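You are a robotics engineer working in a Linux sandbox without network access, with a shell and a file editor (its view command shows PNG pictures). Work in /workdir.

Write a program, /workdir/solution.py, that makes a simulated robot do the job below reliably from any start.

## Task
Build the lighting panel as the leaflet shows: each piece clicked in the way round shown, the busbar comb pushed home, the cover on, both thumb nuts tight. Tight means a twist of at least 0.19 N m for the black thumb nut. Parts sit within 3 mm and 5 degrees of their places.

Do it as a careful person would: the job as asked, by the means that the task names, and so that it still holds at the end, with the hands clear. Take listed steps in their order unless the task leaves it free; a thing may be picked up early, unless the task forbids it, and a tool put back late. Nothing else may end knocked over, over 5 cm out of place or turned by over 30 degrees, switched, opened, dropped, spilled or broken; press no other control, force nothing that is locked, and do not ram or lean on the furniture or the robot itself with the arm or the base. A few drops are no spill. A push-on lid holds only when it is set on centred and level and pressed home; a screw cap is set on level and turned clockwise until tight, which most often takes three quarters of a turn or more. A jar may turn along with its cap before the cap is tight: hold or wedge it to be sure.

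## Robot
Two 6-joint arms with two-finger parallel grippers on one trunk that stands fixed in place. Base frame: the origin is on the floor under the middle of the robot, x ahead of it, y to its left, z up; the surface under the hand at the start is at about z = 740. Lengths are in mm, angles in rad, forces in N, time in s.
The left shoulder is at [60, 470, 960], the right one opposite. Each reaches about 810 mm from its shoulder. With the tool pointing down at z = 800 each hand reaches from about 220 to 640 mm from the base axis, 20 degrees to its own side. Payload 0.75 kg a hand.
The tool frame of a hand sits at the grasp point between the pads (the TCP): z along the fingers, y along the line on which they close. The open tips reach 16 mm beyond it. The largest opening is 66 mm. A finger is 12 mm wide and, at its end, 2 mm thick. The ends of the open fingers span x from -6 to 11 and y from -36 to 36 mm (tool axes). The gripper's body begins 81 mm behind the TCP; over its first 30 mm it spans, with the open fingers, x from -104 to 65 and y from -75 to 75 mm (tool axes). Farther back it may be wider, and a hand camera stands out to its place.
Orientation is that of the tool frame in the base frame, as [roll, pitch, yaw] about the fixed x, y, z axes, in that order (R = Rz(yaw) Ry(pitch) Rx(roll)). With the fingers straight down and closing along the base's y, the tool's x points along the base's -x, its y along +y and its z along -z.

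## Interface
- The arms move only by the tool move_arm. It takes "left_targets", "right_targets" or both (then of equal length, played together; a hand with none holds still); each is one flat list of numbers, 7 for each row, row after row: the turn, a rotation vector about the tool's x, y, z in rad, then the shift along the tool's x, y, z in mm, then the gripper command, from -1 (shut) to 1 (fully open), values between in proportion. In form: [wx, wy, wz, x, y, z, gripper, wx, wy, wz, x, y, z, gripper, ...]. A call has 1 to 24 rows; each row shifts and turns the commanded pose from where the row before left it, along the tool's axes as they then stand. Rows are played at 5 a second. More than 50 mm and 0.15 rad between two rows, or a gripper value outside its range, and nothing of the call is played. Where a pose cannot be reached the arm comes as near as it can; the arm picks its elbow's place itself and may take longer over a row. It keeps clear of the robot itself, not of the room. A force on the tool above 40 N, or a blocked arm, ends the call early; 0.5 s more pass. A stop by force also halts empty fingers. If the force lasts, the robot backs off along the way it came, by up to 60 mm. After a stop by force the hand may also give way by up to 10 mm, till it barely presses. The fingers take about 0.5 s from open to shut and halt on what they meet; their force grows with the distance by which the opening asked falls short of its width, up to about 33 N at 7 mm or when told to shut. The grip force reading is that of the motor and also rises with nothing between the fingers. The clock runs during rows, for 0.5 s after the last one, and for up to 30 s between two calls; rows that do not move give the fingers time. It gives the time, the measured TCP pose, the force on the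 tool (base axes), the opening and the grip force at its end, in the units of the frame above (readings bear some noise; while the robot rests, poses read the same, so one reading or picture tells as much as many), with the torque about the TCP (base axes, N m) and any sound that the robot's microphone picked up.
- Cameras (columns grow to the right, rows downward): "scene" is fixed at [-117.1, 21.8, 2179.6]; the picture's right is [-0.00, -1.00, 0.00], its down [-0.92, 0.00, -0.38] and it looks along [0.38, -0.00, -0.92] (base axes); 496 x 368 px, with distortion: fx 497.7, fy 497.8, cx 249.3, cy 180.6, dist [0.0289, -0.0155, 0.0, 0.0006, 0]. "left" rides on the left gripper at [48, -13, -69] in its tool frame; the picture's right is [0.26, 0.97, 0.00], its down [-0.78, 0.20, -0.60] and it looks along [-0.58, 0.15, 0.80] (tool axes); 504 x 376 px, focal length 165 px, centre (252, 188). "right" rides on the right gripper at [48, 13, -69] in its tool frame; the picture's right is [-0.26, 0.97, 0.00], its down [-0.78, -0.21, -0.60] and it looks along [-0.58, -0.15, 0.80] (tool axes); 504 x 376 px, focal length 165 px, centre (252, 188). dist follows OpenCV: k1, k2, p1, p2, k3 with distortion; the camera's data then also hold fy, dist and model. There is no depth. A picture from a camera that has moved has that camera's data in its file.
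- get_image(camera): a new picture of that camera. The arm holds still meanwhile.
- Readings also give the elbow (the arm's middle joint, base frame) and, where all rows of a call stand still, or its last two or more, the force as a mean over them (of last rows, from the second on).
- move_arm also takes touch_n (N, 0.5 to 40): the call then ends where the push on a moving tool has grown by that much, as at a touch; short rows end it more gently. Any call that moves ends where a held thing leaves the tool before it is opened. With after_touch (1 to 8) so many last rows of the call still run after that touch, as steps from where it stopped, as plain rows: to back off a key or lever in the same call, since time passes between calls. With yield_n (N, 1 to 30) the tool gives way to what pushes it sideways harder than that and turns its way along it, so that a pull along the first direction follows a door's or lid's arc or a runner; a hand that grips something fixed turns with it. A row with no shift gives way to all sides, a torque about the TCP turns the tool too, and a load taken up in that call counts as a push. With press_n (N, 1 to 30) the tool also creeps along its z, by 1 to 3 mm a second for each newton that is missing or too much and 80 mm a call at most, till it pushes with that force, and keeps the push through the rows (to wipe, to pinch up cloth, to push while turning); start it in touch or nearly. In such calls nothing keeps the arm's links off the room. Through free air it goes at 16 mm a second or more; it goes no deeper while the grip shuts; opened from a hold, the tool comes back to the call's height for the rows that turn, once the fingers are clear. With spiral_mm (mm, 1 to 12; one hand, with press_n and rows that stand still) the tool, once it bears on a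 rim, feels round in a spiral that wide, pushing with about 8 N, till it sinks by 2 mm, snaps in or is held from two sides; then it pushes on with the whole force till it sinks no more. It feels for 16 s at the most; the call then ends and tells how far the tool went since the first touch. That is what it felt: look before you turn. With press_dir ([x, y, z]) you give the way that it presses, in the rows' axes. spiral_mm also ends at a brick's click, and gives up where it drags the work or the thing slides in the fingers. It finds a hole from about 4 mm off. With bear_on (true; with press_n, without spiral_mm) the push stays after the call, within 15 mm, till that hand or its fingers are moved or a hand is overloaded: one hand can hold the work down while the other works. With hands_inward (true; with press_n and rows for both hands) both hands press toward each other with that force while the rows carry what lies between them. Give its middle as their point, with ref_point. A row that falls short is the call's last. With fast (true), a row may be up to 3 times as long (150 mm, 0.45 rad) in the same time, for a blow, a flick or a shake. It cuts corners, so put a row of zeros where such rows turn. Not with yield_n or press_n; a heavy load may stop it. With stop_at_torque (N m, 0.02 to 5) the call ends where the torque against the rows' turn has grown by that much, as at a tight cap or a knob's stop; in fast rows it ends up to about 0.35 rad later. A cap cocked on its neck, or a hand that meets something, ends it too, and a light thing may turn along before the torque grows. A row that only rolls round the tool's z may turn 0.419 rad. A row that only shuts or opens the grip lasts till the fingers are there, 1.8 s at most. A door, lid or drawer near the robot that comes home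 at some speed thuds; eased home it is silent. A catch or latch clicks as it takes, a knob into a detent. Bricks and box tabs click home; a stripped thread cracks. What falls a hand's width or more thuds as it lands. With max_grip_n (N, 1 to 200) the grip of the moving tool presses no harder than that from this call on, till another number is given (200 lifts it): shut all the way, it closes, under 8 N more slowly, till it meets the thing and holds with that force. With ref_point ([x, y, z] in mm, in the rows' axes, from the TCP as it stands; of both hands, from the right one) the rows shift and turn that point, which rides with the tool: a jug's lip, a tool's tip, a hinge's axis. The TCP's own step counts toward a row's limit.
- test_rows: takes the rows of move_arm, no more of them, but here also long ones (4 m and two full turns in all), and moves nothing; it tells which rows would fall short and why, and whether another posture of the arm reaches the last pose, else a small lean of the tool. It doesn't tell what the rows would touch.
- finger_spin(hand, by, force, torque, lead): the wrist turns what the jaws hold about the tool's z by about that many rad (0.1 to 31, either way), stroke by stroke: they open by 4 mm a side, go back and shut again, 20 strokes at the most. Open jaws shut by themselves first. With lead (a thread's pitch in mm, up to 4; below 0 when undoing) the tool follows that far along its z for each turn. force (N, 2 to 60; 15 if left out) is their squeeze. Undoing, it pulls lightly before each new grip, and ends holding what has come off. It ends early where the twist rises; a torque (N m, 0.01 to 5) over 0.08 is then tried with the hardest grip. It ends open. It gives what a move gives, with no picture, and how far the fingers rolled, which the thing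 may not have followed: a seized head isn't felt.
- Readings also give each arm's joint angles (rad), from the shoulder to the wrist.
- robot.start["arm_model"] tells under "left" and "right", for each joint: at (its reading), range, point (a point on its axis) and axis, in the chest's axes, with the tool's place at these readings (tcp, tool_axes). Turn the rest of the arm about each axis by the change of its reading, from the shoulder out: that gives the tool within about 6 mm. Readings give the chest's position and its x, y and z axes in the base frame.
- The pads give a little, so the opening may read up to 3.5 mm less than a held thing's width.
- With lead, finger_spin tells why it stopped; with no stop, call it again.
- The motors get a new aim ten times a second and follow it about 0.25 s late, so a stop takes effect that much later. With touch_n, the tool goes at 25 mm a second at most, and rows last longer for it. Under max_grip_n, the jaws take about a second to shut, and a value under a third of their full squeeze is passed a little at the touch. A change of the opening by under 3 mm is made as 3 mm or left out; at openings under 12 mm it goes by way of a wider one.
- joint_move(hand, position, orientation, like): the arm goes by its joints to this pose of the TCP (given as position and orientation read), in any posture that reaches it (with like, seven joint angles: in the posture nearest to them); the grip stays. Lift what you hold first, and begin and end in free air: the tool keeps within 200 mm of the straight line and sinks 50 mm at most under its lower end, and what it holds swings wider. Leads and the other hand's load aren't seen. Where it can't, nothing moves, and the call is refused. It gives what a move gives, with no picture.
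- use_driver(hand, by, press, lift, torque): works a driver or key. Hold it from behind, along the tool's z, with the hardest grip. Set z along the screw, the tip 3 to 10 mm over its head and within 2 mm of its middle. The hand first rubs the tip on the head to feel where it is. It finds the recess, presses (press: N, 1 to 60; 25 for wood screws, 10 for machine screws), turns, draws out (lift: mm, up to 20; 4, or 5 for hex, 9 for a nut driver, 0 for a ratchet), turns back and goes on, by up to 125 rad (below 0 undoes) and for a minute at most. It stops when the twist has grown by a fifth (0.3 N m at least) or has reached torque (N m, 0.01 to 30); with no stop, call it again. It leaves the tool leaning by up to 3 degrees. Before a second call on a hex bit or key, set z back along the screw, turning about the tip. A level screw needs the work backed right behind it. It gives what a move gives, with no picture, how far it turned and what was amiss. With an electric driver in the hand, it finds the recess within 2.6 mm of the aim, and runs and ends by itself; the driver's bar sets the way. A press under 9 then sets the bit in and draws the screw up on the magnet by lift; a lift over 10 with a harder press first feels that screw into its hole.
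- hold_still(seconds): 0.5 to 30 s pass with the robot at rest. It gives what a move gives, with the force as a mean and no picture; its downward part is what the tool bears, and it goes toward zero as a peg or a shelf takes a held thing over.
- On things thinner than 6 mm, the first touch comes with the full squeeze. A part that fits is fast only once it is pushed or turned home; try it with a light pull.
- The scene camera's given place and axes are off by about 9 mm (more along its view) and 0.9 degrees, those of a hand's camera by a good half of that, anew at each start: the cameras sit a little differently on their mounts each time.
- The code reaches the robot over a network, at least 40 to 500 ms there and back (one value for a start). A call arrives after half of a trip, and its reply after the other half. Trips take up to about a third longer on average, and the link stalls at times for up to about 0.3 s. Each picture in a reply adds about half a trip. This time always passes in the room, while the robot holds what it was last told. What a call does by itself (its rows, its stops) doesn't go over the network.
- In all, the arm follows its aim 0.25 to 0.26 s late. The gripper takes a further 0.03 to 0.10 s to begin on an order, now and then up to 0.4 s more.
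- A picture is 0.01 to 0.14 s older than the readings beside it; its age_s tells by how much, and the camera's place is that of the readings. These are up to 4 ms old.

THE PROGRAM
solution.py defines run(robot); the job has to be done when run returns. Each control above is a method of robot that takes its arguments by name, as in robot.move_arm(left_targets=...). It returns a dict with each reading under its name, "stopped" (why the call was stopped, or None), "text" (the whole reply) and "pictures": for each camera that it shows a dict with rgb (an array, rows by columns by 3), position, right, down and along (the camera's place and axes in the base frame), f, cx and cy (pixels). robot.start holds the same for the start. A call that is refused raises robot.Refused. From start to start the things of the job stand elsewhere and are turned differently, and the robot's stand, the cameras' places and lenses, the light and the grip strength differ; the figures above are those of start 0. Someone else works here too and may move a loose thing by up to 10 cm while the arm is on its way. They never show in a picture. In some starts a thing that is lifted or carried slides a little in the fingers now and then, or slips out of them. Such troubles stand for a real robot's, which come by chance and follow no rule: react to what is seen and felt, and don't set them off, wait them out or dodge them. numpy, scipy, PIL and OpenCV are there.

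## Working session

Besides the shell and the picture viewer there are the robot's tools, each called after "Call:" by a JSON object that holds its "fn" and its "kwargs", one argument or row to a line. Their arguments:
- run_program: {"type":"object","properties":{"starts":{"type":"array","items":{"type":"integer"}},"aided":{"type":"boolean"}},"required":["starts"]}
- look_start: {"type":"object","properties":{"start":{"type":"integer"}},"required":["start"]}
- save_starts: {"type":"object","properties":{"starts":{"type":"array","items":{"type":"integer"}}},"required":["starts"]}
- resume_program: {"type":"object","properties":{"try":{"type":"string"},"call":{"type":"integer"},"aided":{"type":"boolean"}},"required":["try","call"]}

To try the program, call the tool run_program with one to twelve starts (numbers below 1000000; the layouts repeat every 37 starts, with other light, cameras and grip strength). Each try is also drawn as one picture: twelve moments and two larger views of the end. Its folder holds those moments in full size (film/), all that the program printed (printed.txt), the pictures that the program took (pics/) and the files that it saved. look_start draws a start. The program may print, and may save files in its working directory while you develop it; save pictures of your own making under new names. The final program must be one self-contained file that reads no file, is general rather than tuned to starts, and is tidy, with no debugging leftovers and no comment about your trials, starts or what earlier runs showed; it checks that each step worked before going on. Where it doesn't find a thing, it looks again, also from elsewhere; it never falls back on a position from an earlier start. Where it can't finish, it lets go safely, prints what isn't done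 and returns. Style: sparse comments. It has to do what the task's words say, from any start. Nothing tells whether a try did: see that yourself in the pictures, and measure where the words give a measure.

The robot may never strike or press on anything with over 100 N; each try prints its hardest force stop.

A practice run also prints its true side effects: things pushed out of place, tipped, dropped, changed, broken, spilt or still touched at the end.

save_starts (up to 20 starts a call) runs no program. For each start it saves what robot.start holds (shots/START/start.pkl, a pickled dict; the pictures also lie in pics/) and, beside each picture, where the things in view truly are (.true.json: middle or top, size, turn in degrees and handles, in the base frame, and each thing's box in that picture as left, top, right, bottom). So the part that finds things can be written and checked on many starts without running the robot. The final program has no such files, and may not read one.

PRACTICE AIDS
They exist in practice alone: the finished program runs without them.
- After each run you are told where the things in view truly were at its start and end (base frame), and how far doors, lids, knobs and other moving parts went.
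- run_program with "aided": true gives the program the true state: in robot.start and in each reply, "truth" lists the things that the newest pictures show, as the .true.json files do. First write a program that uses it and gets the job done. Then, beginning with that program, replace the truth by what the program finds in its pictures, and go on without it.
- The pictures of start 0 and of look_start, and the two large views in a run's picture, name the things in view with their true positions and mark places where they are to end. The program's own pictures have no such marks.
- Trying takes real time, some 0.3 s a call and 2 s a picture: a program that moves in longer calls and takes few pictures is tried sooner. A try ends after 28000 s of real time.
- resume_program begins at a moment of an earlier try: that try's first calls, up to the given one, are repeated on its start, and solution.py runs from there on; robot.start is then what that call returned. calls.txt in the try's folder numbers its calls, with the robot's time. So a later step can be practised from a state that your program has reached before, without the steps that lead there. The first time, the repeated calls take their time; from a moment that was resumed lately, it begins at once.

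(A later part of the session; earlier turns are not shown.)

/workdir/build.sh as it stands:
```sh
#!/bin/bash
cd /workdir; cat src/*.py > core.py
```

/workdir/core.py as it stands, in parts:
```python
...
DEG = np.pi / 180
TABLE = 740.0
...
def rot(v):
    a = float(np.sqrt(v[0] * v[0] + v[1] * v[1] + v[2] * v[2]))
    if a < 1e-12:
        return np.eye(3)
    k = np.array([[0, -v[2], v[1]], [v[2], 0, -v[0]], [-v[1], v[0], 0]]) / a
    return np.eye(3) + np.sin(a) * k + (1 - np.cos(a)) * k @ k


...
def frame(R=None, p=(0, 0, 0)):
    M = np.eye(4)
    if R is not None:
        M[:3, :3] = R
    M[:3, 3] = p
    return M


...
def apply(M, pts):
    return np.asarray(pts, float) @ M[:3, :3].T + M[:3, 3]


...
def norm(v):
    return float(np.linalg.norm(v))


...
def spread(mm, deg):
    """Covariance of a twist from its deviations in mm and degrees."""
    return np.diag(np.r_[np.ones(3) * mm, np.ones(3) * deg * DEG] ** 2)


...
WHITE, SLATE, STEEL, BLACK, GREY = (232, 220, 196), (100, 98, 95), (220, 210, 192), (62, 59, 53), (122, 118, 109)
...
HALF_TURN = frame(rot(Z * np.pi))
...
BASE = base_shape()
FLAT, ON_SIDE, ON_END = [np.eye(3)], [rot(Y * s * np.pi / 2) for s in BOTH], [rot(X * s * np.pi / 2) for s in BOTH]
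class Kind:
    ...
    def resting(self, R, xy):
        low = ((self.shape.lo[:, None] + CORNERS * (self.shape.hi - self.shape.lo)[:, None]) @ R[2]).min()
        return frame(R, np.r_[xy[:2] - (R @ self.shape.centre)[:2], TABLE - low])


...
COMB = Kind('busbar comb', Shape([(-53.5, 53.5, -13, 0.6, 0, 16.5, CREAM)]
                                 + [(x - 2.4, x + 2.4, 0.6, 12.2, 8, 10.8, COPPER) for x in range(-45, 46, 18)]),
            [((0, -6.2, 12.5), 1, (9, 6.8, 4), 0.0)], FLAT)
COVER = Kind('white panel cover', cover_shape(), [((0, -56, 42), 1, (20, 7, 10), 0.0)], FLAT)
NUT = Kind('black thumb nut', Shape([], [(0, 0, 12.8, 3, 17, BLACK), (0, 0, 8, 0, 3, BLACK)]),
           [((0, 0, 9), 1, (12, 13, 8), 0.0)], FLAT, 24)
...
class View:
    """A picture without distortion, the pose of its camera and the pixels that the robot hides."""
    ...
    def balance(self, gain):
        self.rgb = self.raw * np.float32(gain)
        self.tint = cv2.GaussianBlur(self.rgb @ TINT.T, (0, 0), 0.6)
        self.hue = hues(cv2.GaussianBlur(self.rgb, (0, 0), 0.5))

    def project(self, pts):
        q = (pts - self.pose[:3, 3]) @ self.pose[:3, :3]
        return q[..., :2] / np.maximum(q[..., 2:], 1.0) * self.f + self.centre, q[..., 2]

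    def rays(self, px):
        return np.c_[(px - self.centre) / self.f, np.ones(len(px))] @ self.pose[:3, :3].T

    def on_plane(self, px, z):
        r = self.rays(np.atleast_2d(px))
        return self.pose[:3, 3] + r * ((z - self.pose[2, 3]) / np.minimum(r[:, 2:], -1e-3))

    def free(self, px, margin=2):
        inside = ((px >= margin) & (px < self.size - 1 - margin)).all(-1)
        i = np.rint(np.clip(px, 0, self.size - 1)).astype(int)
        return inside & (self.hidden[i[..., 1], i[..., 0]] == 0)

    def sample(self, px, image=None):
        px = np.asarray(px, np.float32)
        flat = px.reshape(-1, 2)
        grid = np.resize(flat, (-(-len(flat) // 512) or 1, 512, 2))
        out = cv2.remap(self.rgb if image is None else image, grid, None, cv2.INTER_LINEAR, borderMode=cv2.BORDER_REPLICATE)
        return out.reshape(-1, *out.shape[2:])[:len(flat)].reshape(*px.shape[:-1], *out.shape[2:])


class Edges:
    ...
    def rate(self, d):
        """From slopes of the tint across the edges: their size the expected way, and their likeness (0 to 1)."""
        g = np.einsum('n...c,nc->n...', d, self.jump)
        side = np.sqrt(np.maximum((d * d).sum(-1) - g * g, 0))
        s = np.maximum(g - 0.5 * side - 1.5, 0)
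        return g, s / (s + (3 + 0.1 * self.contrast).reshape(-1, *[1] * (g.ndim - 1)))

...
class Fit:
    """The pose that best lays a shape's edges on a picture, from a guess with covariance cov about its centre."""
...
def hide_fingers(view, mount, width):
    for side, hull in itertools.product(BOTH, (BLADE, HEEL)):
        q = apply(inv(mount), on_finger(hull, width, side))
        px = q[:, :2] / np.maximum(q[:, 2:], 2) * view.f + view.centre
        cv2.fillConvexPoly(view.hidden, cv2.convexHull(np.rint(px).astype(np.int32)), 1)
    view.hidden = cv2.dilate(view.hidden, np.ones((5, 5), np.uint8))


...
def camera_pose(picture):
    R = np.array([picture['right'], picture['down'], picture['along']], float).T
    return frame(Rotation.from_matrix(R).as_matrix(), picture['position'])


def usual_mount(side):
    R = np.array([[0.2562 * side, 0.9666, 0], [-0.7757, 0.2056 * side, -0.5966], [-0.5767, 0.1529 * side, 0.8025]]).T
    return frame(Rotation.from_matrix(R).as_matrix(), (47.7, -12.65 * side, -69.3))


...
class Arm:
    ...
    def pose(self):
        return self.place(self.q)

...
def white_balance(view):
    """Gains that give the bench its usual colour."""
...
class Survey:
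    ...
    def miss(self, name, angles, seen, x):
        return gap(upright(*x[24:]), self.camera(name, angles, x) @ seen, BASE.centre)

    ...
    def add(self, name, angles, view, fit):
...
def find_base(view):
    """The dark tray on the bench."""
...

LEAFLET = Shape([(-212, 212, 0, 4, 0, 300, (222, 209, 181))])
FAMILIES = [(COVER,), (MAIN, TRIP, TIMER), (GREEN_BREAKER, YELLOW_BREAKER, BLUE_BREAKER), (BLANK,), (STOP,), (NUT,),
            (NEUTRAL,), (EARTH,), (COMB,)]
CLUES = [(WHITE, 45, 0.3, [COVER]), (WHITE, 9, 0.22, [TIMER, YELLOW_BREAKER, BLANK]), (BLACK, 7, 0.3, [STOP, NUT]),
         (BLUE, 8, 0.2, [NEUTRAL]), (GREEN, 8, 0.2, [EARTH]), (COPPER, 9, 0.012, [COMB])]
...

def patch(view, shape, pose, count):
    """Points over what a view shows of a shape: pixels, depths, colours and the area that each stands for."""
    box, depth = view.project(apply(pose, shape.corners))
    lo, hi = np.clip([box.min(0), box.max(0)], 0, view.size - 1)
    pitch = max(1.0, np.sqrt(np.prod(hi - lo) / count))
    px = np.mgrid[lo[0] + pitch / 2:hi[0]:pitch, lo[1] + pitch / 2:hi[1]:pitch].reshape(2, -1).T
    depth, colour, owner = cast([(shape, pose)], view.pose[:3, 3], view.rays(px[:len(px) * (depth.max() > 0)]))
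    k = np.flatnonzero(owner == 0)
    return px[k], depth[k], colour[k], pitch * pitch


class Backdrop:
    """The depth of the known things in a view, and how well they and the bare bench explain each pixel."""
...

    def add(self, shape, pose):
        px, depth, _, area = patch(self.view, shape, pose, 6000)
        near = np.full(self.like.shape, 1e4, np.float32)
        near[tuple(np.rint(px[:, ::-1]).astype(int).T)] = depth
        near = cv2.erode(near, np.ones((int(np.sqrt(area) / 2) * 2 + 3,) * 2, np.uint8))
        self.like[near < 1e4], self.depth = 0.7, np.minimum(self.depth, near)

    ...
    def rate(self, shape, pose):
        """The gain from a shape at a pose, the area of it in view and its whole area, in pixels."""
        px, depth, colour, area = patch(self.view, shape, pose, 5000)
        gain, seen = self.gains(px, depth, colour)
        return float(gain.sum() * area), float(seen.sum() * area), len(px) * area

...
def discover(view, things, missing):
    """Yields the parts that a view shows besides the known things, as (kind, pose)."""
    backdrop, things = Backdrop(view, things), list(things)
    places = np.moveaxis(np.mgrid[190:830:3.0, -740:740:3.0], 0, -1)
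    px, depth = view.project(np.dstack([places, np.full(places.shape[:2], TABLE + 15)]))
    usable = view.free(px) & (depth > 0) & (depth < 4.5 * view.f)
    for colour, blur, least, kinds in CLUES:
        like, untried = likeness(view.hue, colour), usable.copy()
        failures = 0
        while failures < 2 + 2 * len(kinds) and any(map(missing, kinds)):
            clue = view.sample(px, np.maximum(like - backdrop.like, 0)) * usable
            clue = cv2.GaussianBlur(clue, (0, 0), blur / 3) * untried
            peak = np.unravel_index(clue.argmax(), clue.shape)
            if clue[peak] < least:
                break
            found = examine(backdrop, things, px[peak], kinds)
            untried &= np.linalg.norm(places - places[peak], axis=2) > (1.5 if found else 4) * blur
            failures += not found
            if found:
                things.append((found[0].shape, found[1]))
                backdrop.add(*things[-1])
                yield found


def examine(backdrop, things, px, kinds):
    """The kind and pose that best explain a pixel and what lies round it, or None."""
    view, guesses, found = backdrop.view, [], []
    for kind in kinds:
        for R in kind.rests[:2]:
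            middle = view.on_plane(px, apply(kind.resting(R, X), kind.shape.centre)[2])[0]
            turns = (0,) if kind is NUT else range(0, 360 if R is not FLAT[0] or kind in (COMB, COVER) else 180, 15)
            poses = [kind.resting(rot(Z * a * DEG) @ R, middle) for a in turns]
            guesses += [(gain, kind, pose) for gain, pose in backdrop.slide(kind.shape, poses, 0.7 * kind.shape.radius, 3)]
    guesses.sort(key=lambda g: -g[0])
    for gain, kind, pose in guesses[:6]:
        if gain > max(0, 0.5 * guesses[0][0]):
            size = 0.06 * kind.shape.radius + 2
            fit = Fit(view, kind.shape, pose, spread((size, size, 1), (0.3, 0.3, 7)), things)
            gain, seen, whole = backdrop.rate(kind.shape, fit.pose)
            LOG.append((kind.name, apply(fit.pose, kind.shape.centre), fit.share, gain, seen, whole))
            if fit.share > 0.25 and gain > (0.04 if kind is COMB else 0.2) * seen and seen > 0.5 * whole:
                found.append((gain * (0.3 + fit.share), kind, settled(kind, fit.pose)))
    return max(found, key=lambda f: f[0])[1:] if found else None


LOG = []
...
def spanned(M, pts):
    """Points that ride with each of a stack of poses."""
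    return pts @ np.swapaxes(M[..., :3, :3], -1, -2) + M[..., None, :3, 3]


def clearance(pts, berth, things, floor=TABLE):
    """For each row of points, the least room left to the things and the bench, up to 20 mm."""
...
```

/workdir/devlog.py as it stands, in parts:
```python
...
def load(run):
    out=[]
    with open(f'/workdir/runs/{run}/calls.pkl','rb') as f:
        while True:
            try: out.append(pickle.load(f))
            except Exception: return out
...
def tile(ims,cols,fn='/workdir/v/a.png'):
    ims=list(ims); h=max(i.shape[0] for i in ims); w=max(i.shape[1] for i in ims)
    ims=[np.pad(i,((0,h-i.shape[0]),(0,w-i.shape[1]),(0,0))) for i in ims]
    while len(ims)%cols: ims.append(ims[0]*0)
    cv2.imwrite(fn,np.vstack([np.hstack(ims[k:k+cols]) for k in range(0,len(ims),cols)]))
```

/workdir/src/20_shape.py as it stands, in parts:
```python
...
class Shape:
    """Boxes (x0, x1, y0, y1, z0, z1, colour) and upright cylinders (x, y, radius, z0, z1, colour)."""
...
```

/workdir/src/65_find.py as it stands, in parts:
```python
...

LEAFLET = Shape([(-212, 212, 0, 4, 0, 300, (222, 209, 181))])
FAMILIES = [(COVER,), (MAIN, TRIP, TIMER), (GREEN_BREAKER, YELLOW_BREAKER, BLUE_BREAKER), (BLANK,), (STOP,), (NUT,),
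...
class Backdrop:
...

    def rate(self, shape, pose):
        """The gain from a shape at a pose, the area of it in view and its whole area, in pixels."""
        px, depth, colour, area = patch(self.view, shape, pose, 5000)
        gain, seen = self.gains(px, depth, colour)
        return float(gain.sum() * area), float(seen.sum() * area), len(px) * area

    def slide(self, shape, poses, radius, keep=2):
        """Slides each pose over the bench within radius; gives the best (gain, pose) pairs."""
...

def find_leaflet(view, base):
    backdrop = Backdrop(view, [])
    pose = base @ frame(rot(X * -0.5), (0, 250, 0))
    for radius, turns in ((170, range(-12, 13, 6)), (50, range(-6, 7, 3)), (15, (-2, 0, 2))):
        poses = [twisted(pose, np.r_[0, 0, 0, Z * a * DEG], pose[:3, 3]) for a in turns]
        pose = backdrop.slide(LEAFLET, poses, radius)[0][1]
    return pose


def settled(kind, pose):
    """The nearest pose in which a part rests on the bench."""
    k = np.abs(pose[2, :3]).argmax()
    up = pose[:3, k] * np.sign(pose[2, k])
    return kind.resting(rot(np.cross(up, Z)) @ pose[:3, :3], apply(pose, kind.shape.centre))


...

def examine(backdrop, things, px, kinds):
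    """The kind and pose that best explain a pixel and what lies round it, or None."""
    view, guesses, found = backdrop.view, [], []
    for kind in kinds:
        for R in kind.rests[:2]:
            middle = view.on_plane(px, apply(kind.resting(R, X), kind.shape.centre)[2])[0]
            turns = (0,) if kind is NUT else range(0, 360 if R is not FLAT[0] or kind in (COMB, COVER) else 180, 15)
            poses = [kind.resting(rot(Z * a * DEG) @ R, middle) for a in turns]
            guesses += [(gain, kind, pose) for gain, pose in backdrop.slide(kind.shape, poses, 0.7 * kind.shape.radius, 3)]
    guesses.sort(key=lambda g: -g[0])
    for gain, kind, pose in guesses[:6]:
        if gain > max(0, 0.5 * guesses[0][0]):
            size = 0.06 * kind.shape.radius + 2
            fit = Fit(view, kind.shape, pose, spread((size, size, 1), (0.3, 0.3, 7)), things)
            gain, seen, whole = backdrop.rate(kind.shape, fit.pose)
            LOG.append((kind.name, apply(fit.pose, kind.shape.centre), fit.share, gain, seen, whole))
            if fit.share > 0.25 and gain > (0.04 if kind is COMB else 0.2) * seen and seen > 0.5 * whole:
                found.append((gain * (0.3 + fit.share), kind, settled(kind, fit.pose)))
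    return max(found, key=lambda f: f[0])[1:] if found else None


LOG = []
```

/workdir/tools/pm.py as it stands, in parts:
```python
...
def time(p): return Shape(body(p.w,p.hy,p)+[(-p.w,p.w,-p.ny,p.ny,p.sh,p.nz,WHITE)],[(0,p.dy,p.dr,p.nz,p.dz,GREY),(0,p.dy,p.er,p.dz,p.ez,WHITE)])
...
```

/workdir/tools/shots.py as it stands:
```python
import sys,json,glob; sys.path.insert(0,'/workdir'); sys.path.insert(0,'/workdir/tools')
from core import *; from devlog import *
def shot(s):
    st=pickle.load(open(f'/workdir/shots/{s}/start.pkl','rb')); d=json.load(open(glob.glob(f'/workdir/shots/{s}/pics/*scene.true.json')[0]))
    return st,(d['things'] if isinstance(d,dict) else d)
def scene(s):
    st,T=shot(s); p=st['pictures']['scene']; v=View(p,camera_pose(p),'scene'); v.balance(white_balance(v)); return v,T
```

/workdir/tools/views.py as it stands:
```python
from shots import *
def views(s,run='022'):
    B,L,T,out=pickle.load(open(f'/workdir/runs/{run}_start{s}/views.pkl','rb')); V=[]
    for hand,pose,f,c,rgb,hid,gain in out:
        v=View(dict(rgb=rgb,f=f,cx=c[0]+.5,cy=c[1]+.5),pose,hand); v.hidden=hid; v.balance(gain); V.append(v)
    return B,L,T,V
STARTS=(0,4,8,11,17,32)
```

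View /workdir/v/a.png

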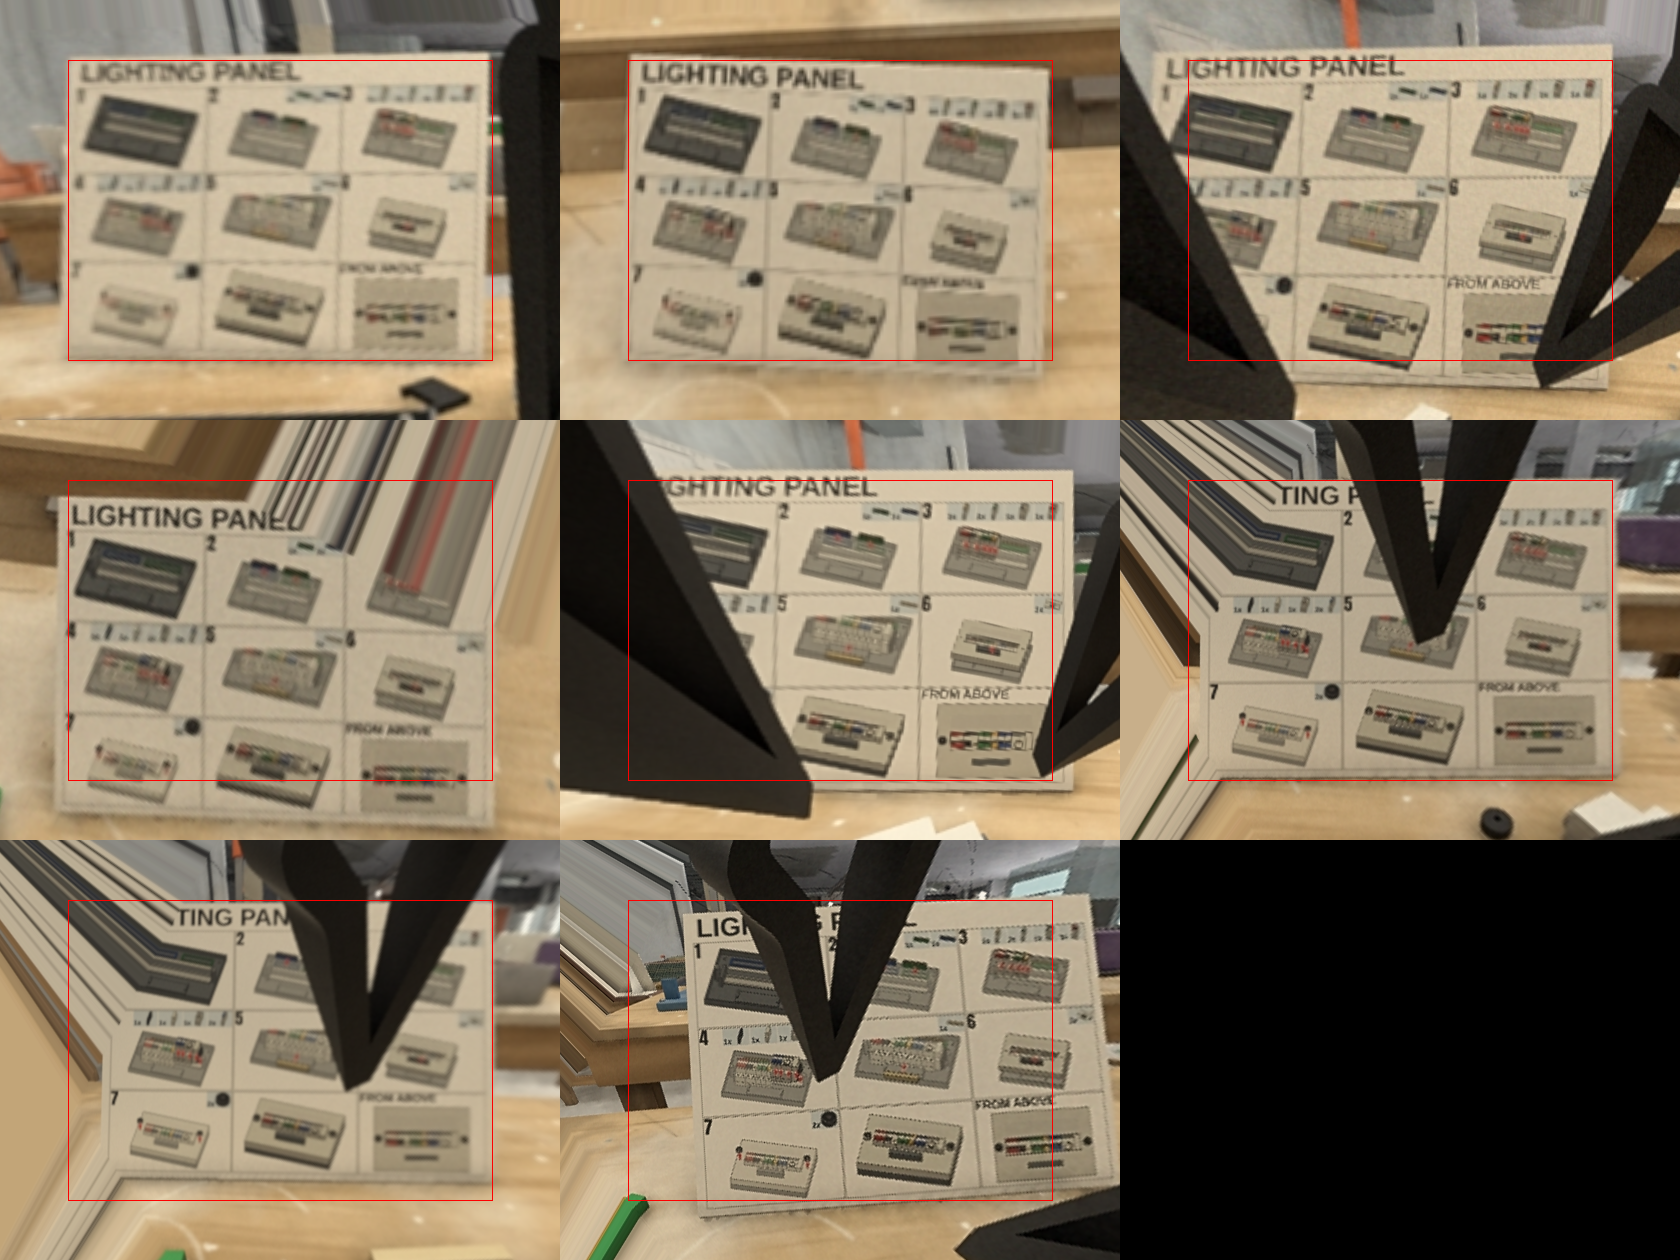

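```bash
cd /workdir && python - <<'EOF'
p='/workdir/src/65_find.py'; s=open(p).read()
a=s.index('def find_leaflet'); b=s.index('def settled')
s=s[:a]+'''def find_leaflet(sightings):
    """The leaflet's pose in the base's frame, by its print; sightings are (view, the base's pose in it)."""
    x, z = np.mgrid[-204:205:12, 8:301:12].reshape(2, -1)
    ink = 0.35 * (np.abs((x + 70) % 134 - 67) < 46) * (np.abs((z - 8) % 88 - 44) < 27) * (z < 270)
    ink = ink * np.where((x < -70) & (z > 180), 3, 1) + 0.45 * (x < 24) * (z > 280)
    pts, best = np.c_[x, 0 * x, z], np.array([0.0, 250, 0])
    for reach, step in (((144, 80, 12), (16, 16, 4)), ((18, 24, 4), (6, 6, 2))):
        tries = best + np.array(list(itertools.product(*[range(-r, r + 1, s) for r, s in zip(reach, step)])))
        poses = np.array([frame(rot(Z * a * DEG) @ rot(X * -0.5), (x, y, 0)) for x, y, a in tries])
        score = 0
        for view, base in sightings:
            px, depth = view.project(spanned(base @ poses, pts))
            seen = view.free(px) & (depth > 0)
            count = seen.sum(1) + 1e-6
            a, b = (seen * (v - (seen * v).sum(1)[:, None] / count[:, None]) for v in (-view.sample(px, view.hue[..., 0]), ink))
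            score = score + np.sqrt(count) * (a * b).sum(1) / np.sqrt((a * a).sum(1) * (b * b).sum(1) + 1)
        best = tries[score.argmax()]
    return poses[score.argmax()]


'''+s[b:]
s=s.replace("Shape([(-212, 212, 0, 4, 0, 300, (222, 209, 181))])","Shape([(-222, 222, -8, 6, 0, 316, WHITE)])")
open(p,'w').write(s)
EOF
./build.sh; cd tools; cat > leaf3.py <<'EOF'
from shots import *
ims=[]
for s in range(37):
    st,T=shot(s); S=[]
    for h in ('scene','left','right'):
        p=st['pictures'][h]; v=View(p,camera_pose(p),h); g=white_balance(v)
        if h!='scene': hide_fingers(v,usual_mount(1 if h=='left' else -1),66)
        if g is not None: v.balance(g)
        f=find_base(v)
        if f.support>150: S.append((v,f.pose))
    t0=time.time(); L=find_leaflet(S); print(s,len(S),L[:2,3],'%.0f %.1fs'%(np.arctan2(L[1,0],L[0,0])/DEG,time.time()-t0),end=' | ')
    g=np.moveaxis(np.mgrid[340:-30:-2.0,-250:250:2.0],0,-1); v,B=S[0]; P=apply(B@L,np.dstack([g[...,1],0*g[...,0],g[...,0]]))
    im=np.clip(v.sample(v.project(P)[0]),0,255).astype(np.uint8)[:,:,::-1].copy()
    cv2.rectangle(im,(18,16),(232,170),(0,0,255),1); ims.append(im)
tile(ims,7)
EOF
python leaf3.py
```

```text
0 3 [-16. 250.] -6 0.5s | 1 3 [ 42. 240.] -10 0.4s | 2 3 [ 54. 256.] -6 0.4s | 3 3 [ 76. 234.] 4 0.3s | 4 3 [ 80. 250.] 6 0.4s | 5 3 [-26. 230.] 0 0.4s | 6 3 [-58. 240.] -6 0.4s | 7 3 [-42. 256.] -8 0.4s | 8 3 [ 26. 244.] 4 0.4s | 9 3 [ 38. 262.] 0 0.4s | 10 3 [-80. 234.] 4 0.5s | 11 3 [ 42. 228.] 0 0.4s | 12 3 [ 58. 250.] -6 0.5s | 13 2 [-48. 256.] 8 0.3s | 14 2 [  6. 218.] 0 0.3s | 15 2 [-32. 234.] 8 0.3s | 16 3 [-32. 240.] 2 0.4s | 17 3 [-70. 250.] 2 0.5s | 18 3 [ 22. 250.] -2 0.4s | 19 3 [-16. 250.] 4 0.4s | 20 3 [  6. 234.] -2 0.4s | 21 3 [  0. 228.] 2 0.4s | 22 3 [-16. 262.] 0 0.4s | 23 3 [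  0. 256.] -10 0.5s | 24 2 [ 58. 228.] -4 0.3s | 25 3 [-90. 230.] 16 0.4s | 26 3 [ 10. 212.] -2 0.4s | 27 3 [-70. 244.] -8 0.5s | 28 3 [ 38. 230.] -2 0.4s | 29 2 [ -6. 260.] 0 0.3s | 30 3 [ -6. 224.] -6 0.4s | 31 3 [ 64. 256.] 2 0.4s | 32 3 [ 10. 244.] -2 0.4s | 33 2 [ 38. 224.] -6 0.3s | 34 3 [ 58. 244.] 8 0.4s | 35 2 [-96. 228.] -8 0.3s | 36 3 [ 48. 244.] -4 0.4s | 
```

View /workdir/v/a.png

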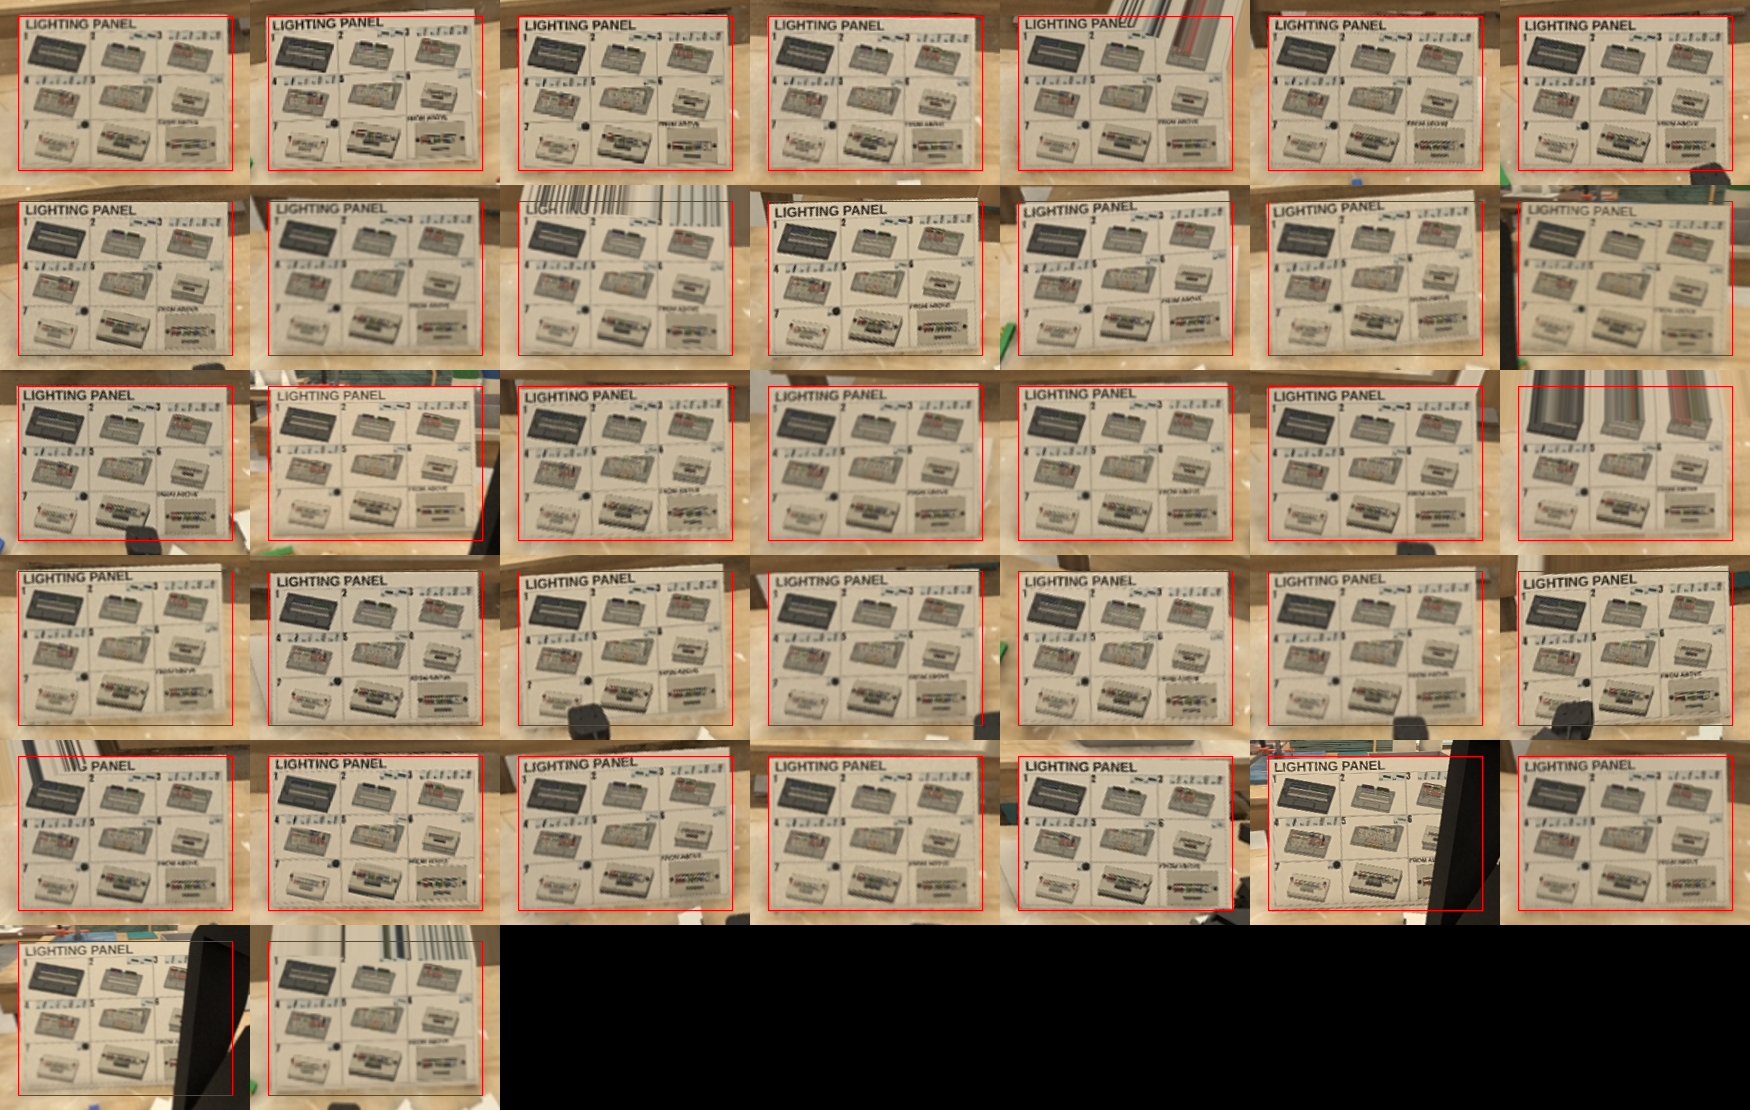

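```bash
cd /workdir && python - <<'EOF'
p='/workdir/src/65_find.py'; s=open(p).read()
s=s.replace('''    box, depth = view.project(apply(pose, shape.corners))
    lo, hi = np.clip([box.min(0), box.max(0)], 0, view.size - 1)''','''    box, depth = view.project(apply(pose, shape.corners))
    lo, hi = np.clip([box.min(0), box.max(0)], -rim, view.size - 1 + rim)''')
s=s.replace("def patch(view, shape, pose, count):","def patch(view, shape, pose, count, rim=150):")
s=s.replace('''    def add(self, shape, pose):
        px, depth, _, area = patch(self.view, shape, pose, 6000)''','''    def add(self, shape, pose, explains=True):
        px, depth, _, area = patch(self.view, shape, pose, 6000, 0)''')
s=s.replace("self.like[near < 1e4], self.depth = 0.7,","self.like[(near < 1e4) & explains], self.depth = 0.7,")
s=s.replace("usable = view.free(px) & (depth > 0) & (depth < 4.5 * view.f)","usable = view.free(px) & (view.grain(places) < COARSE)")
s=s.replace('''    places = np.moveaxis(np.mgrid[190:830:3.0, -740:740:3.0], 0, -1)
    px, depth = view.project(np.dstack([places, np.full(places.shape[:2], TABLE + 15)]))''','''    places = np.moveaxis(np.mgrid[190:830:3.0, -740:740:3.0, TABLE + 15:TABLE + 16], 0, -1)[:, :, 0]
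    px = view.project(places)[0]''')
s=s.replace("LEAFLET = ","COARSE = 2.6\nLEAFLET = ")
s=s.replace("(WHITE, 9, 0.22, [","(WHITE, 9, 0.12, [")
s=s.replace("LOG.append((kind.name, apply(fit.pose, kind.shape.centre), fit.share, gain, seen, whole))","LOG.append((kind, fit.pose, fit.share, fit.support, gain, seen, whole))")
open(p,'w').write(s)
p='/workdir/src/40_view.py'; s=open(p).read()
s=s.replace('''    def rays(self, px):''','''    def grain(self, pts):
        """Roughly the size of a pixel at these points, counted coarser for a slanting view."""
        d = pts - self.pose[:3, 3]
        depth = d @ self.pose[:3, 2]
        return np.where(depth > 0, depth / self.f * np.sqrt(np.linalg.norm(d, axis=-1) / np.maximum(-d[..., 2], 20)), np.inf)

    def rays(self, px):''')
open(p,'w').write(s)
EOF
./build.sh; cd tools; cat > det3.py <<'EOF'
from views import *
import core,collections
from multiprocessing import Pool
GT=pickle.load(open('/workdir/gt.pkl','rb'))
fam=lambda k:[i for i,f in enumerate(FAMILIES) if k in f][0]
def right(s,k,p):
    for i,(n,P) in enumerate(GT[s]):
        K=KINDS[n]
        if fam(K)==fam(k) and norm(apply(P,K.shape.centre)-apply(p,k.shape.centre))<7 and (k is NUT or P[:3,2]@p[:3,2]>.985 and abs(P[:3,0]@p[:3,0])>.985): return i
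def job(s):
    B,L,T,V=views(s); L=B@find_leaflet([(v,B) for v in V[:9]]); rows=[]; miss=[]; t0=time.time()
    for i,v in enumerate(V[1:],1):
        th=[(BASE,B),(LEAFLET,L)]; core.LOG.clear()
        F=list(discover(v,th,lambda k:True)); got=set()
        for k,p in F:
            r=right(s,k,p); got.add(r)
            l=min((l for l in core.LOG if l[0] is k),key=lambda l:norm(l[1][:3,3]-p[:3,3]))
            rows.append((s,i,k.name,r is not None,float(v.grain(apply(p,k.shape.centre))),*l[2:]))
        bd=Backdrop(v,th+[(KINDS[n].shape,P) for n,P in GT[s]])
        for j,(n,P) in enumerate(GT[s]):
            g=v.grain(apply(P,KINDS[n].shape.centre)); _,seen,whole=bd.rate(KINDS[n].shape,P)
            if j not in got and g<2.3 and seen>0.8*whole>0: miss.append((s,i,n,round(float(g),1)))
    print(s,len(V),time.time()-t0)
    return rows,miss
with Pool(2) as p: R=p.map(job,STARTS)
rows=sum((r for r,_ in R),[]); miss=sum((m for _,m in R),[])
pickle.dump((rows,miss),open('/tmp/det3.pkl','wb'))
for n in sorted({r[2] for r in rows}):
    for ok in (True,False):
        a=np.array([(r[4],r[5],r[7]/r[8],r[8]/r[9]) for r in rows if r[2]==n and r[3]==ok])
        if len(a): print(n[:14].ljust(14),ok,len(a),'grain',np.percentile(a[:,0],[5,50,95]),'share',np.percentile(a[:,1],[5,50,95]),'fill',np.percentile(a[:,2],[5,50,95]),'seen',np.percentile(a[:,3],[5,50]))
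print(collections.Counter(m[2] for m in miss)); print([m for m in miss if m[3]<1.6])
EOF
OMP_NUM_THREADS=1 python det3.py
```

```text
black end stop True 26 grain [1.05 1.42 2.35] share [0.61 0.71 0.83] fill [0.38 0.59 0.69] seen [0.84 1.  ]
black end stop False 55 grain [0.77 1.37 2.59] share [0.25 0.31 0.46] fill [0.27 0.46 0.65] seen [0.53 0.94]
black thumb nu True 46 grain [1.01 1.19 1.97] share [0.45 0.55 0.68] fill [0.23 0.36 0.57] seen [0.68 1.  ]
black thumb nu False 11 grain [0.99 1.21 1.72] share [0.27 0.35 0.55] fill [0.21 0.34 0.63] seen [0.78 0.97]
blue neutral b True 13 grain [1.03 2.23 2.67] share [0.48 0.59 0.65] fill [0.26 0.59 0.71] seen [0.83 1.  ]
blue neutral b False 9 grain [1.26 2.08 2.58] share [0.52 0.6  0.69] fill [0.53 0.65 0.7 ] seen [0.93 1.  ]
busbar comb    True 33 grain [1.   1.14 2.04] share [0.42 0.49 0.61] fill [0.16 0.22 0.3 ] seen [0.9  0.99]
busbar comb    False 23 grain [0.97 1.9  2.76] share [0.27 0.35 0.49] fill [0.04 0.13 0.19] seen [0.54 0.93]
green earth ba True 25 grain [1.04 1.87 2.64] share [0.43 0.58 0.69] fill [0.43 0.61 0.77] seen [0.75 1.  ]
green earth ba False 2 grain [2.25 2.42 2.59] share [0.51 0.57 0.62] fill [0.46 0.48 0.5 ] seen [0.92 0.96]
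grey time swit True 309 grain [0.92 1.12 2.24] share [0.45 0.7  0.83] fill [0.2  0.22 0.57] seen [0.66 0.98]
grey time swit False 327 grain [0.99 1.41 2.17] share [0.27 0.64 0.87] fill [0.21 0.24 0.39] seen [0.64 0.88]
white blanking True 44 grain [1.01 1.05 1.93] share [0.66 0.74 0.83] fill [0.1  0.22 0.69] seen [0.92 1.  ]
white blanking False 73 grain [0.76 1.03 2.  ] share [0.26 0.42 0.7 ] fill [0.2  0.26 0.51] seen [0.54 0.97]
white panel co True 9 grain [1.03 1.32 2.35] share [0.54 0.79 0.81] fill [0.37 0.68 0.75] seen [0.5  0.61]
white panel co False 5 grain [1.18 1.55 2.17] share [0.33 0.41 0.51] fill [0.25 0.42 0.6 ] seen [0.5  0.65]
yellow breaker True 32 grain [0.88 1.1  2.22] share [0.28 0.37 0.41] fill [0.23 0.31 0.38] seen [0.69 1.  ]
yellow breaker False 18 grain [0.89 2.14 2.67] share [0.27 0.49 0.58] fill [0.2  0.3  0.69] seen [0.51 0.53]
Counter({'green breaker': 13, 'blue breaker': 13, 'yellow breaker': 8, 'black thumb nut': 7, 'blue neutral bar': 7, 'white blanking piece': 4, 'busbar comb': 2, 'black end stop': 2, 'green earth bar': 1, 'red main switch': 1})
[(0, 9, 'green breaker', 1.4), (0, 9, 'yellow breaker', 1.4), (0, 12, 'yellow breaker', 1.0), (4, 7, 'blue breaker', 1.2), (4, 11, 'blue breaker', 0.8), (4, 14, 'green breaker', 1.0), (4, 14, 'yellow breaker', 1.1), (8, 5, 'busbar comb', 1.0), (8, 7, 'blue neutral bar', 1.1), (8, 8, 'blue neutral bar', 1.5), (8, 10, 'yellow breaker', 1.3), (8, 16, 'green breaker', 1.5), (8, 16, 'green breaker', 1.5), (11, 18, 'green breaker', 1.4), (11, 18, 'blue breaker', 1.0), (11, 19, 'blue breaker', 0.9), (11, 20, 'green breaker', 0.8), (17, 10, 'green breaker', 1.4), (17, 10, 'yellow breaker', 1.3), (17, 13, 'yellow breaker', 0.9), (17, 16, 'green breaker', 0.8), (17, 16, 'blue breaker', 1.3), (32, 9, 'blue breaker',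 1.0), (32, 10, 'black end stop', 1.4), (32, 13, 'yellow breaker', 0.8), (32, 14, 'green breaker', 0.9), (32, 15, 'red main switch', 1.2), (32, 15, 'yellow breaker', 1.0), (32, 15, 'blue breaker', 0.9), (32, 17, 'black thumb nut', 1.2), (32, 19, 'black end stop', 1.5), (32, 20, 'white blanking piece', 1.0)]
```

```bash
cd /workdir && python - <<'EOF'
p='/workdir/src/65_find.py'; s=open(p).read()
s=s.replace("explains], self.depth = 0.7,","explains], self.depth = 1.0,")
a=s.index('def examine'); b=s.index('LOG = []')
s=s[:a]+'''def variants(kind, pose):
    """The parts that share a body with this one, each both ways round."""
    family = next(family for family in FAMILIES if kind in family)
    return [(other, pose @ turn) for other in family for turn in (np.eye(4), HALF_TURN)[:1 + (len(kind.turns) == 1)]]


def plausible(kind, fit, gain, seen):
    return fit.share > 0.36 and gain > (0.1 if kind is COMB else 0.18) * seen


def examine(backdrop, things, px, kinds):
    """The kind and pose that best explain a pixel and what lies round it, or None."""
    view, guesses, found = backdrop.view, [], []
    for kind in kinds:
        for R in kind.rests[:2]:
            middle = view.on_plane(px, apply(kind.resting(R, X), kind.shape.centre)[2])[0]
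            turns = (0,) if kind is NUT else range(0, 360 if R is not FLAT[0] or kind in (COMB, COVER) else 180, 15)
            poses = [kind.resting(rot(Z * a * DEG) @ R, middle) for a in turns]
            guesses.append([(gain, kind, pose) for gain, pose in backdrop.slide(kind.shape, poses, 0.7 * kind.shape.radius + 5, 3)])
    most = max(some[0][0] for some in guesses)
    for gain, kind, pose in sum(guesses, []):
        if gain > max(0, 0.6 * most):
            size = 0.06 * kind.shape.radius + 2
            kind, pose = max(variants(kind, pose), key=lambda v: backdrop.rate(v[0].shape, v[1], 600)[0])
            fit = Fit(view, kind.shape, pose, spread((size, size, 1), (0.3, 0.3, 7)), things)
            gain, seen, whole = backdrop.rate(kind.shape, fit.pose)
            LOG.append((kind, fit.pose, fit.share, fit.support, gain, seen, whole))
            if (plausible(kind, fit, gain, seen) and seen > (0.4 if kind is COVER else 0.65) * whole
                    and clearance(apply(fit.pose, kind.skin)[None], 0.0, things, 0)[0] > -4):
                found.append((gain * fit.share, kind, settled(kind, fit.pose)))
    return max(found, key=lambda f: f[0])[1:] if found else None


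'''+s[b:]
s=s.replace("def rate(self, shape, pose):","def rate(self, shape, pose, count=5000):").replace("patch(self.view, shape, pose, 5000)","patch(self.view, shape, pose, count)")
open(p,'w').write(s)
EOF
./build.sh; cd tools; OMP_NUM_THREADS=1 python det3.py;  python - <<'EOF'
import pickle
rows,miss=pickle.load(open('/tmp/det3.pkl','rb'))
print([(r[0],r[1],r[2][:9],round(r[4],1),round(r[5],2)) for r in rows if not r[3]])
EOF
```

```text
0 21 89.15127205848694
11 21 65.38398599624634
17 21 66.8685073852539
4 20 71.93605542182922
8 21 93.24640679359436
32 21 113.54489302635193
black earth le True 14 grain [1.02 1.2  1.73] share [0.5  0.66 0.81] fill [0.5  0.67 0.75] seen [0.66 1.  ]
black earth le False 1 grain [1.26 1.26 1.26] share [0.56 0.56 0.56] fill [0.72 0.72 0.72] seen [1. 1.]
black end stop True 26 grain [1.05 1.42 2.36] share [0.61 0.7  0.83] fill [0.38 0.58 0.69] seen [0.84 1.  ]
black end stop False 13 grain [0.69 1.49 2.58] share [0.36 0.41 0.49] fill [0.29 0.46 0.68] seen [0.69 0.92]
black thumb nu True 45 grain [1.01 1.19 2.  ] share [0.45 0.55 0.68] fill [0.22 0.36 0.54] seen [0.92 1.  ]
black thumb nu False 3 grain [1.24 1.62 1.79] share [0.46 0.51 0.59] fill [0.2  0.21 0.3 ] seen [0.74 1.  ]
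blue breaker   True 23 grain [0.83 1.26 2.27] share [0.42 0.54 0.67] fill [0.28 0.45 0.56] seen [0.7 1. ]
blue breaker   False 4 grain [1.   1.61 2.03] share [0.37 0.41 0.49] fill [0.28 0.38 0.53] seen [0.72 0.99]
blue neutral b True 12 grain [1.03 2.25 2.68] share [0.48 0.59 0.66] fill [0.34 0.6  0.71] seen [0.84 1.  ]
blue neutral b False 9 grain [1.26 2.08 2.58] share [0.52 0.6  0.69] fill [0.53 0.65 0.7 ] seen [0.93 1.  ]
busbar comb    True 15 grain [1.02 1.22 2.35] share [0.43 0.51 0.63] fill [0.13 0.23 0.31] seen [0.75 1.  ]
busbar comb    False 2 grain [1.54 1.96 2.39] share [0.42 0.46 0.49] fill [0.14 0.18 0.22] seen [0.93 0.96]
green breaker  True 22 grain [0.76 1.28 2.36] share [0.38 0.55 0.62] fill [0.29 0.44 0.52] seen [0.78 0.96]
green breaker  False 2 grain [0.93 1.27 1.61] share [0.45 0.49 0.53] fill [0.38 0.43 0.48] seen [0.9  0.95]
green earth ba True 19 grain [1.03 1.87 2.45] share [0.46 0.58 0.69] fill [0.47 0.62 0.77] seen [0.91 1.  ]
green earth ba False 2 grain [2.61 2.62 2.62] share [0.51 0.53 0.55] fill [0.21 0.34 0.48] seen [1. 1.]
grey time swit True 32 grain [0.99 1.67 2.48] share [0.56 0.7  0.77] fill [0.44 0.56 0.7 ] seen [0.79 1.  ]
grey time swit False 2 grain [0.87 0.98 1.09] share [0.41 0.41 0.41] fill [0.58 0.62 0.66] seen [0.68 0.71]
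red main switc True 12 grain [1.02 1.09 2.03] share [0.65 0.76 0.84] fill [0.51 0.63 0.75] seen [0.92 1.  ]
red main switc False 2 grain [1.16 1.19 1.21] share [0.59 0.63 0.67] fill [0.68 0.69 0.7 ] seen [0.7  0.84]
white blanking True 16 grain [1.02 1.32 2.35] share [0.65 0.8  0.84] fill [0.47 0.65 0.75] seen [0.88 1.  ]
white blanking False 16 grain [0.74 1.44 2.52] share [0.36 0.39 0.71] fill [0.25 0.47 0.63] seen [0.69 0.79]
white panel co True 12 grain [1.02 1.29 2.3 ] share [0.65 0.78 0.81] fill [0.64 0.71 0.76] seen [0.43 0.57]
white panel co False 1 grain [1.26 1.26 1.26] share [0.48 0.48 0.48] fill [0.61 0.61 0.61] seen [0.51 0.51]
yellow breaker True 10 grain [1.03 1.31 1.7 ] share [0.52 0.57 0.63] fill [0.33 0.42 0.48] seen [0.87 1.  ]
yellow breaker False 1 grain [1.01 1.01 1.01] share [0.3 0.3 0.3] fill [0.3 0.3 0.3] seen [1. 1.]
Counter({'blue neutral bar': 8, 'black thumb nut': 7, 'blue breaker': 6, 'yellow breaker': 5, 'green breaker': 5, 'green earth bar': 5, 'busbar comb': 3, 'white blanking piece': 3, 'black end stop': 2, 'black earth leakage trip': 1, 'red main switch': 1})
[(0, 12, 'yellow breaker', 1.0), (4, 14, 'green breaker', 1.0), (4, 14, 'yellow breaker', 1.1), (8, 1, 'busbar comb', 1.5), (8, 7, 'blue neutral bar', 1.1), (8, 8, 'blue neutral bar', 1.5), (11, 5, 'busbar comb', 1.0), (11, 18, 'green breaker', 1.4), (17, 10, 'green breaker', 1.4), (17, 13, 'yellow breaker', 0.9), (32, 7, 'blue neutral bar', 1.1), (32, 8, 'green earth bar', 1.1), (32, 9, 'black earth leakage trip', 1.3), (32, 9, 'blue breaker', 1.0), (32, 10, 'black end stop', 1.4), (32, 13, 'yellow breaker', 0.8), (32, 14, 'green breaker', 0.9), (32, 15, 'red main switch', 1.2), (32, 15, 'yellow breaker', 1.0), (32, 15, 'blue breaker', 0.9), (32, 17, 'black thumb nut', 1.2), (32,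 19, 'black end stop', 1.5), (32, 20, 'white blanking piece', 1.0)]
[(0, 5, 'black end', 0.8, np.float64(0.37)), (0, 7, 'white bla', 0.7, np.float64(0.4)), (4, 2, 'blue neut', 2.4, np.float64(0.72)), (4, 3, 'blue neut', 2.6, np.float64(0.65)), (4, 4, 'blue neut', 2.2, np.float64(0.65)), (4, 5, 'blue neut', 2.6, np.float64(0.57)), (4, 6, 'blue neut', 2.0, np.float64(0.55)), (4, 10, 'white bla', 1.5, np.float64(0.36)), (4, 17, 'black thu', 1.2, np.float64(0.45)), (4, 18, 'white bla', 0.8, np.float64(0.42)), (8, 1, 'black end', 2.1, np.float64(0.44)), (8, 1, 'busbar co', 1.5, np.float64(0.42)), (8, 3, 'grey time', 0.9, np.float64(0.41)), (8, 3, 'blue neut', 1.7, np.float64(0.6)), (8, 5, 'white bla', 1.0, np.float64(0.36)), (8, 6, 'blue neut', 2.1, np.float64(0.65)), (8, 7, 'blue neut', 1.1, np.float64(0.5)), (8, 8, 'blue neut', 1.5, np.float64(0.59)), (8, 9, 'white bla', 1.2, np.float64(0.36)), (11, 5, 'grey time', 1.1, np.float64(0.41)), (11, 10, 'black end', 0.6, np.float64(0.38)), (11, 14, 'white bla', 2.5, np.float64(0.4)), (11, 18, 'white bla', 1.4, np.float64(0.45)), (17, 1, 'green ear', 2.6, np.float64(0.55)), (17, 6, 'white pan', 1.3, np.float64(0.48)), (17, 11, 'white bla', 0.8, np.float64(0.39)), (17, 20, 'white bla', 2.6, np.float64(0.42)), (32, 1, 'white bla', 1.9, np.float64(0.36)), (32, 1, 'black end', 2.1, np.float64(0.41)), (32, 1, 'black end', 1.4, np.float64(0.36)), (32, 1, 'green ear', 2.6, np.float64(0.51)), (32, 4, 'white bla', 1.9, np.float64(0.36)), (32, 4, 'black end', 1.5, np.float64(0.49)), (32, 5, 'black end', 1.2, np.float64(0.37)), (32, 7, 'white bla', 0.9, np.float64(0.38)), (32, 9, 'white bla', 1.6, np.float64(0.61)), (32, 9, 'black ear', 1.3, np.float64(0.56)), (32, 9, 'white bla', 1.0, np.float64(0.71)), (32, 9, 'green bre', 1.6, np.float64(0.45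)), (32, 9, 'blue brea', 2.0, np.float64(0.37)), (32, 9, 'white bla', 2.3, np.float64(0.39)), (32, 9, 'black end', 2.6, np.float64(0.43)), (32, 9, 'black thu', 1.6, np.float64(0.51)), (32, 9, 'black end', 1.8, np.float64(0.42)), (32, 10, 'black end', 1.3, np.float64(0.47)), (32, 12, 'red main ', 1.2, np.float64(0.68)), (32, 14, 'white bla', 1.5, np.float64(0.71)), (32, 14, 'green bre', 0.9, np.float64(0.54)), (32, 14, 'busbar co', 2.4, np.float64(0.5)), (32, 15, 'red main ', 1.2, np.float64(0.58)), (32, 15, 'blue brea', 1.0, np.float64(0.43)), (32, 15, 'blue brea', 2.0, np.float64(0.5)), (32, 15, 'yellow br', 1.0, np.float64(0.3)), (32, 15, 'black thu', 1.8, np.float64(0.6)), (32, 16, 'black end', 2.6, np.float64(0.5)), (32, 19, 'black end', 1.4, np.float64(0.4)), (32, 20, 'blue brea', 1.2, np.float64(0.39)), (32, 20, 'black end', 1.5, np.float64(0.41))]
```

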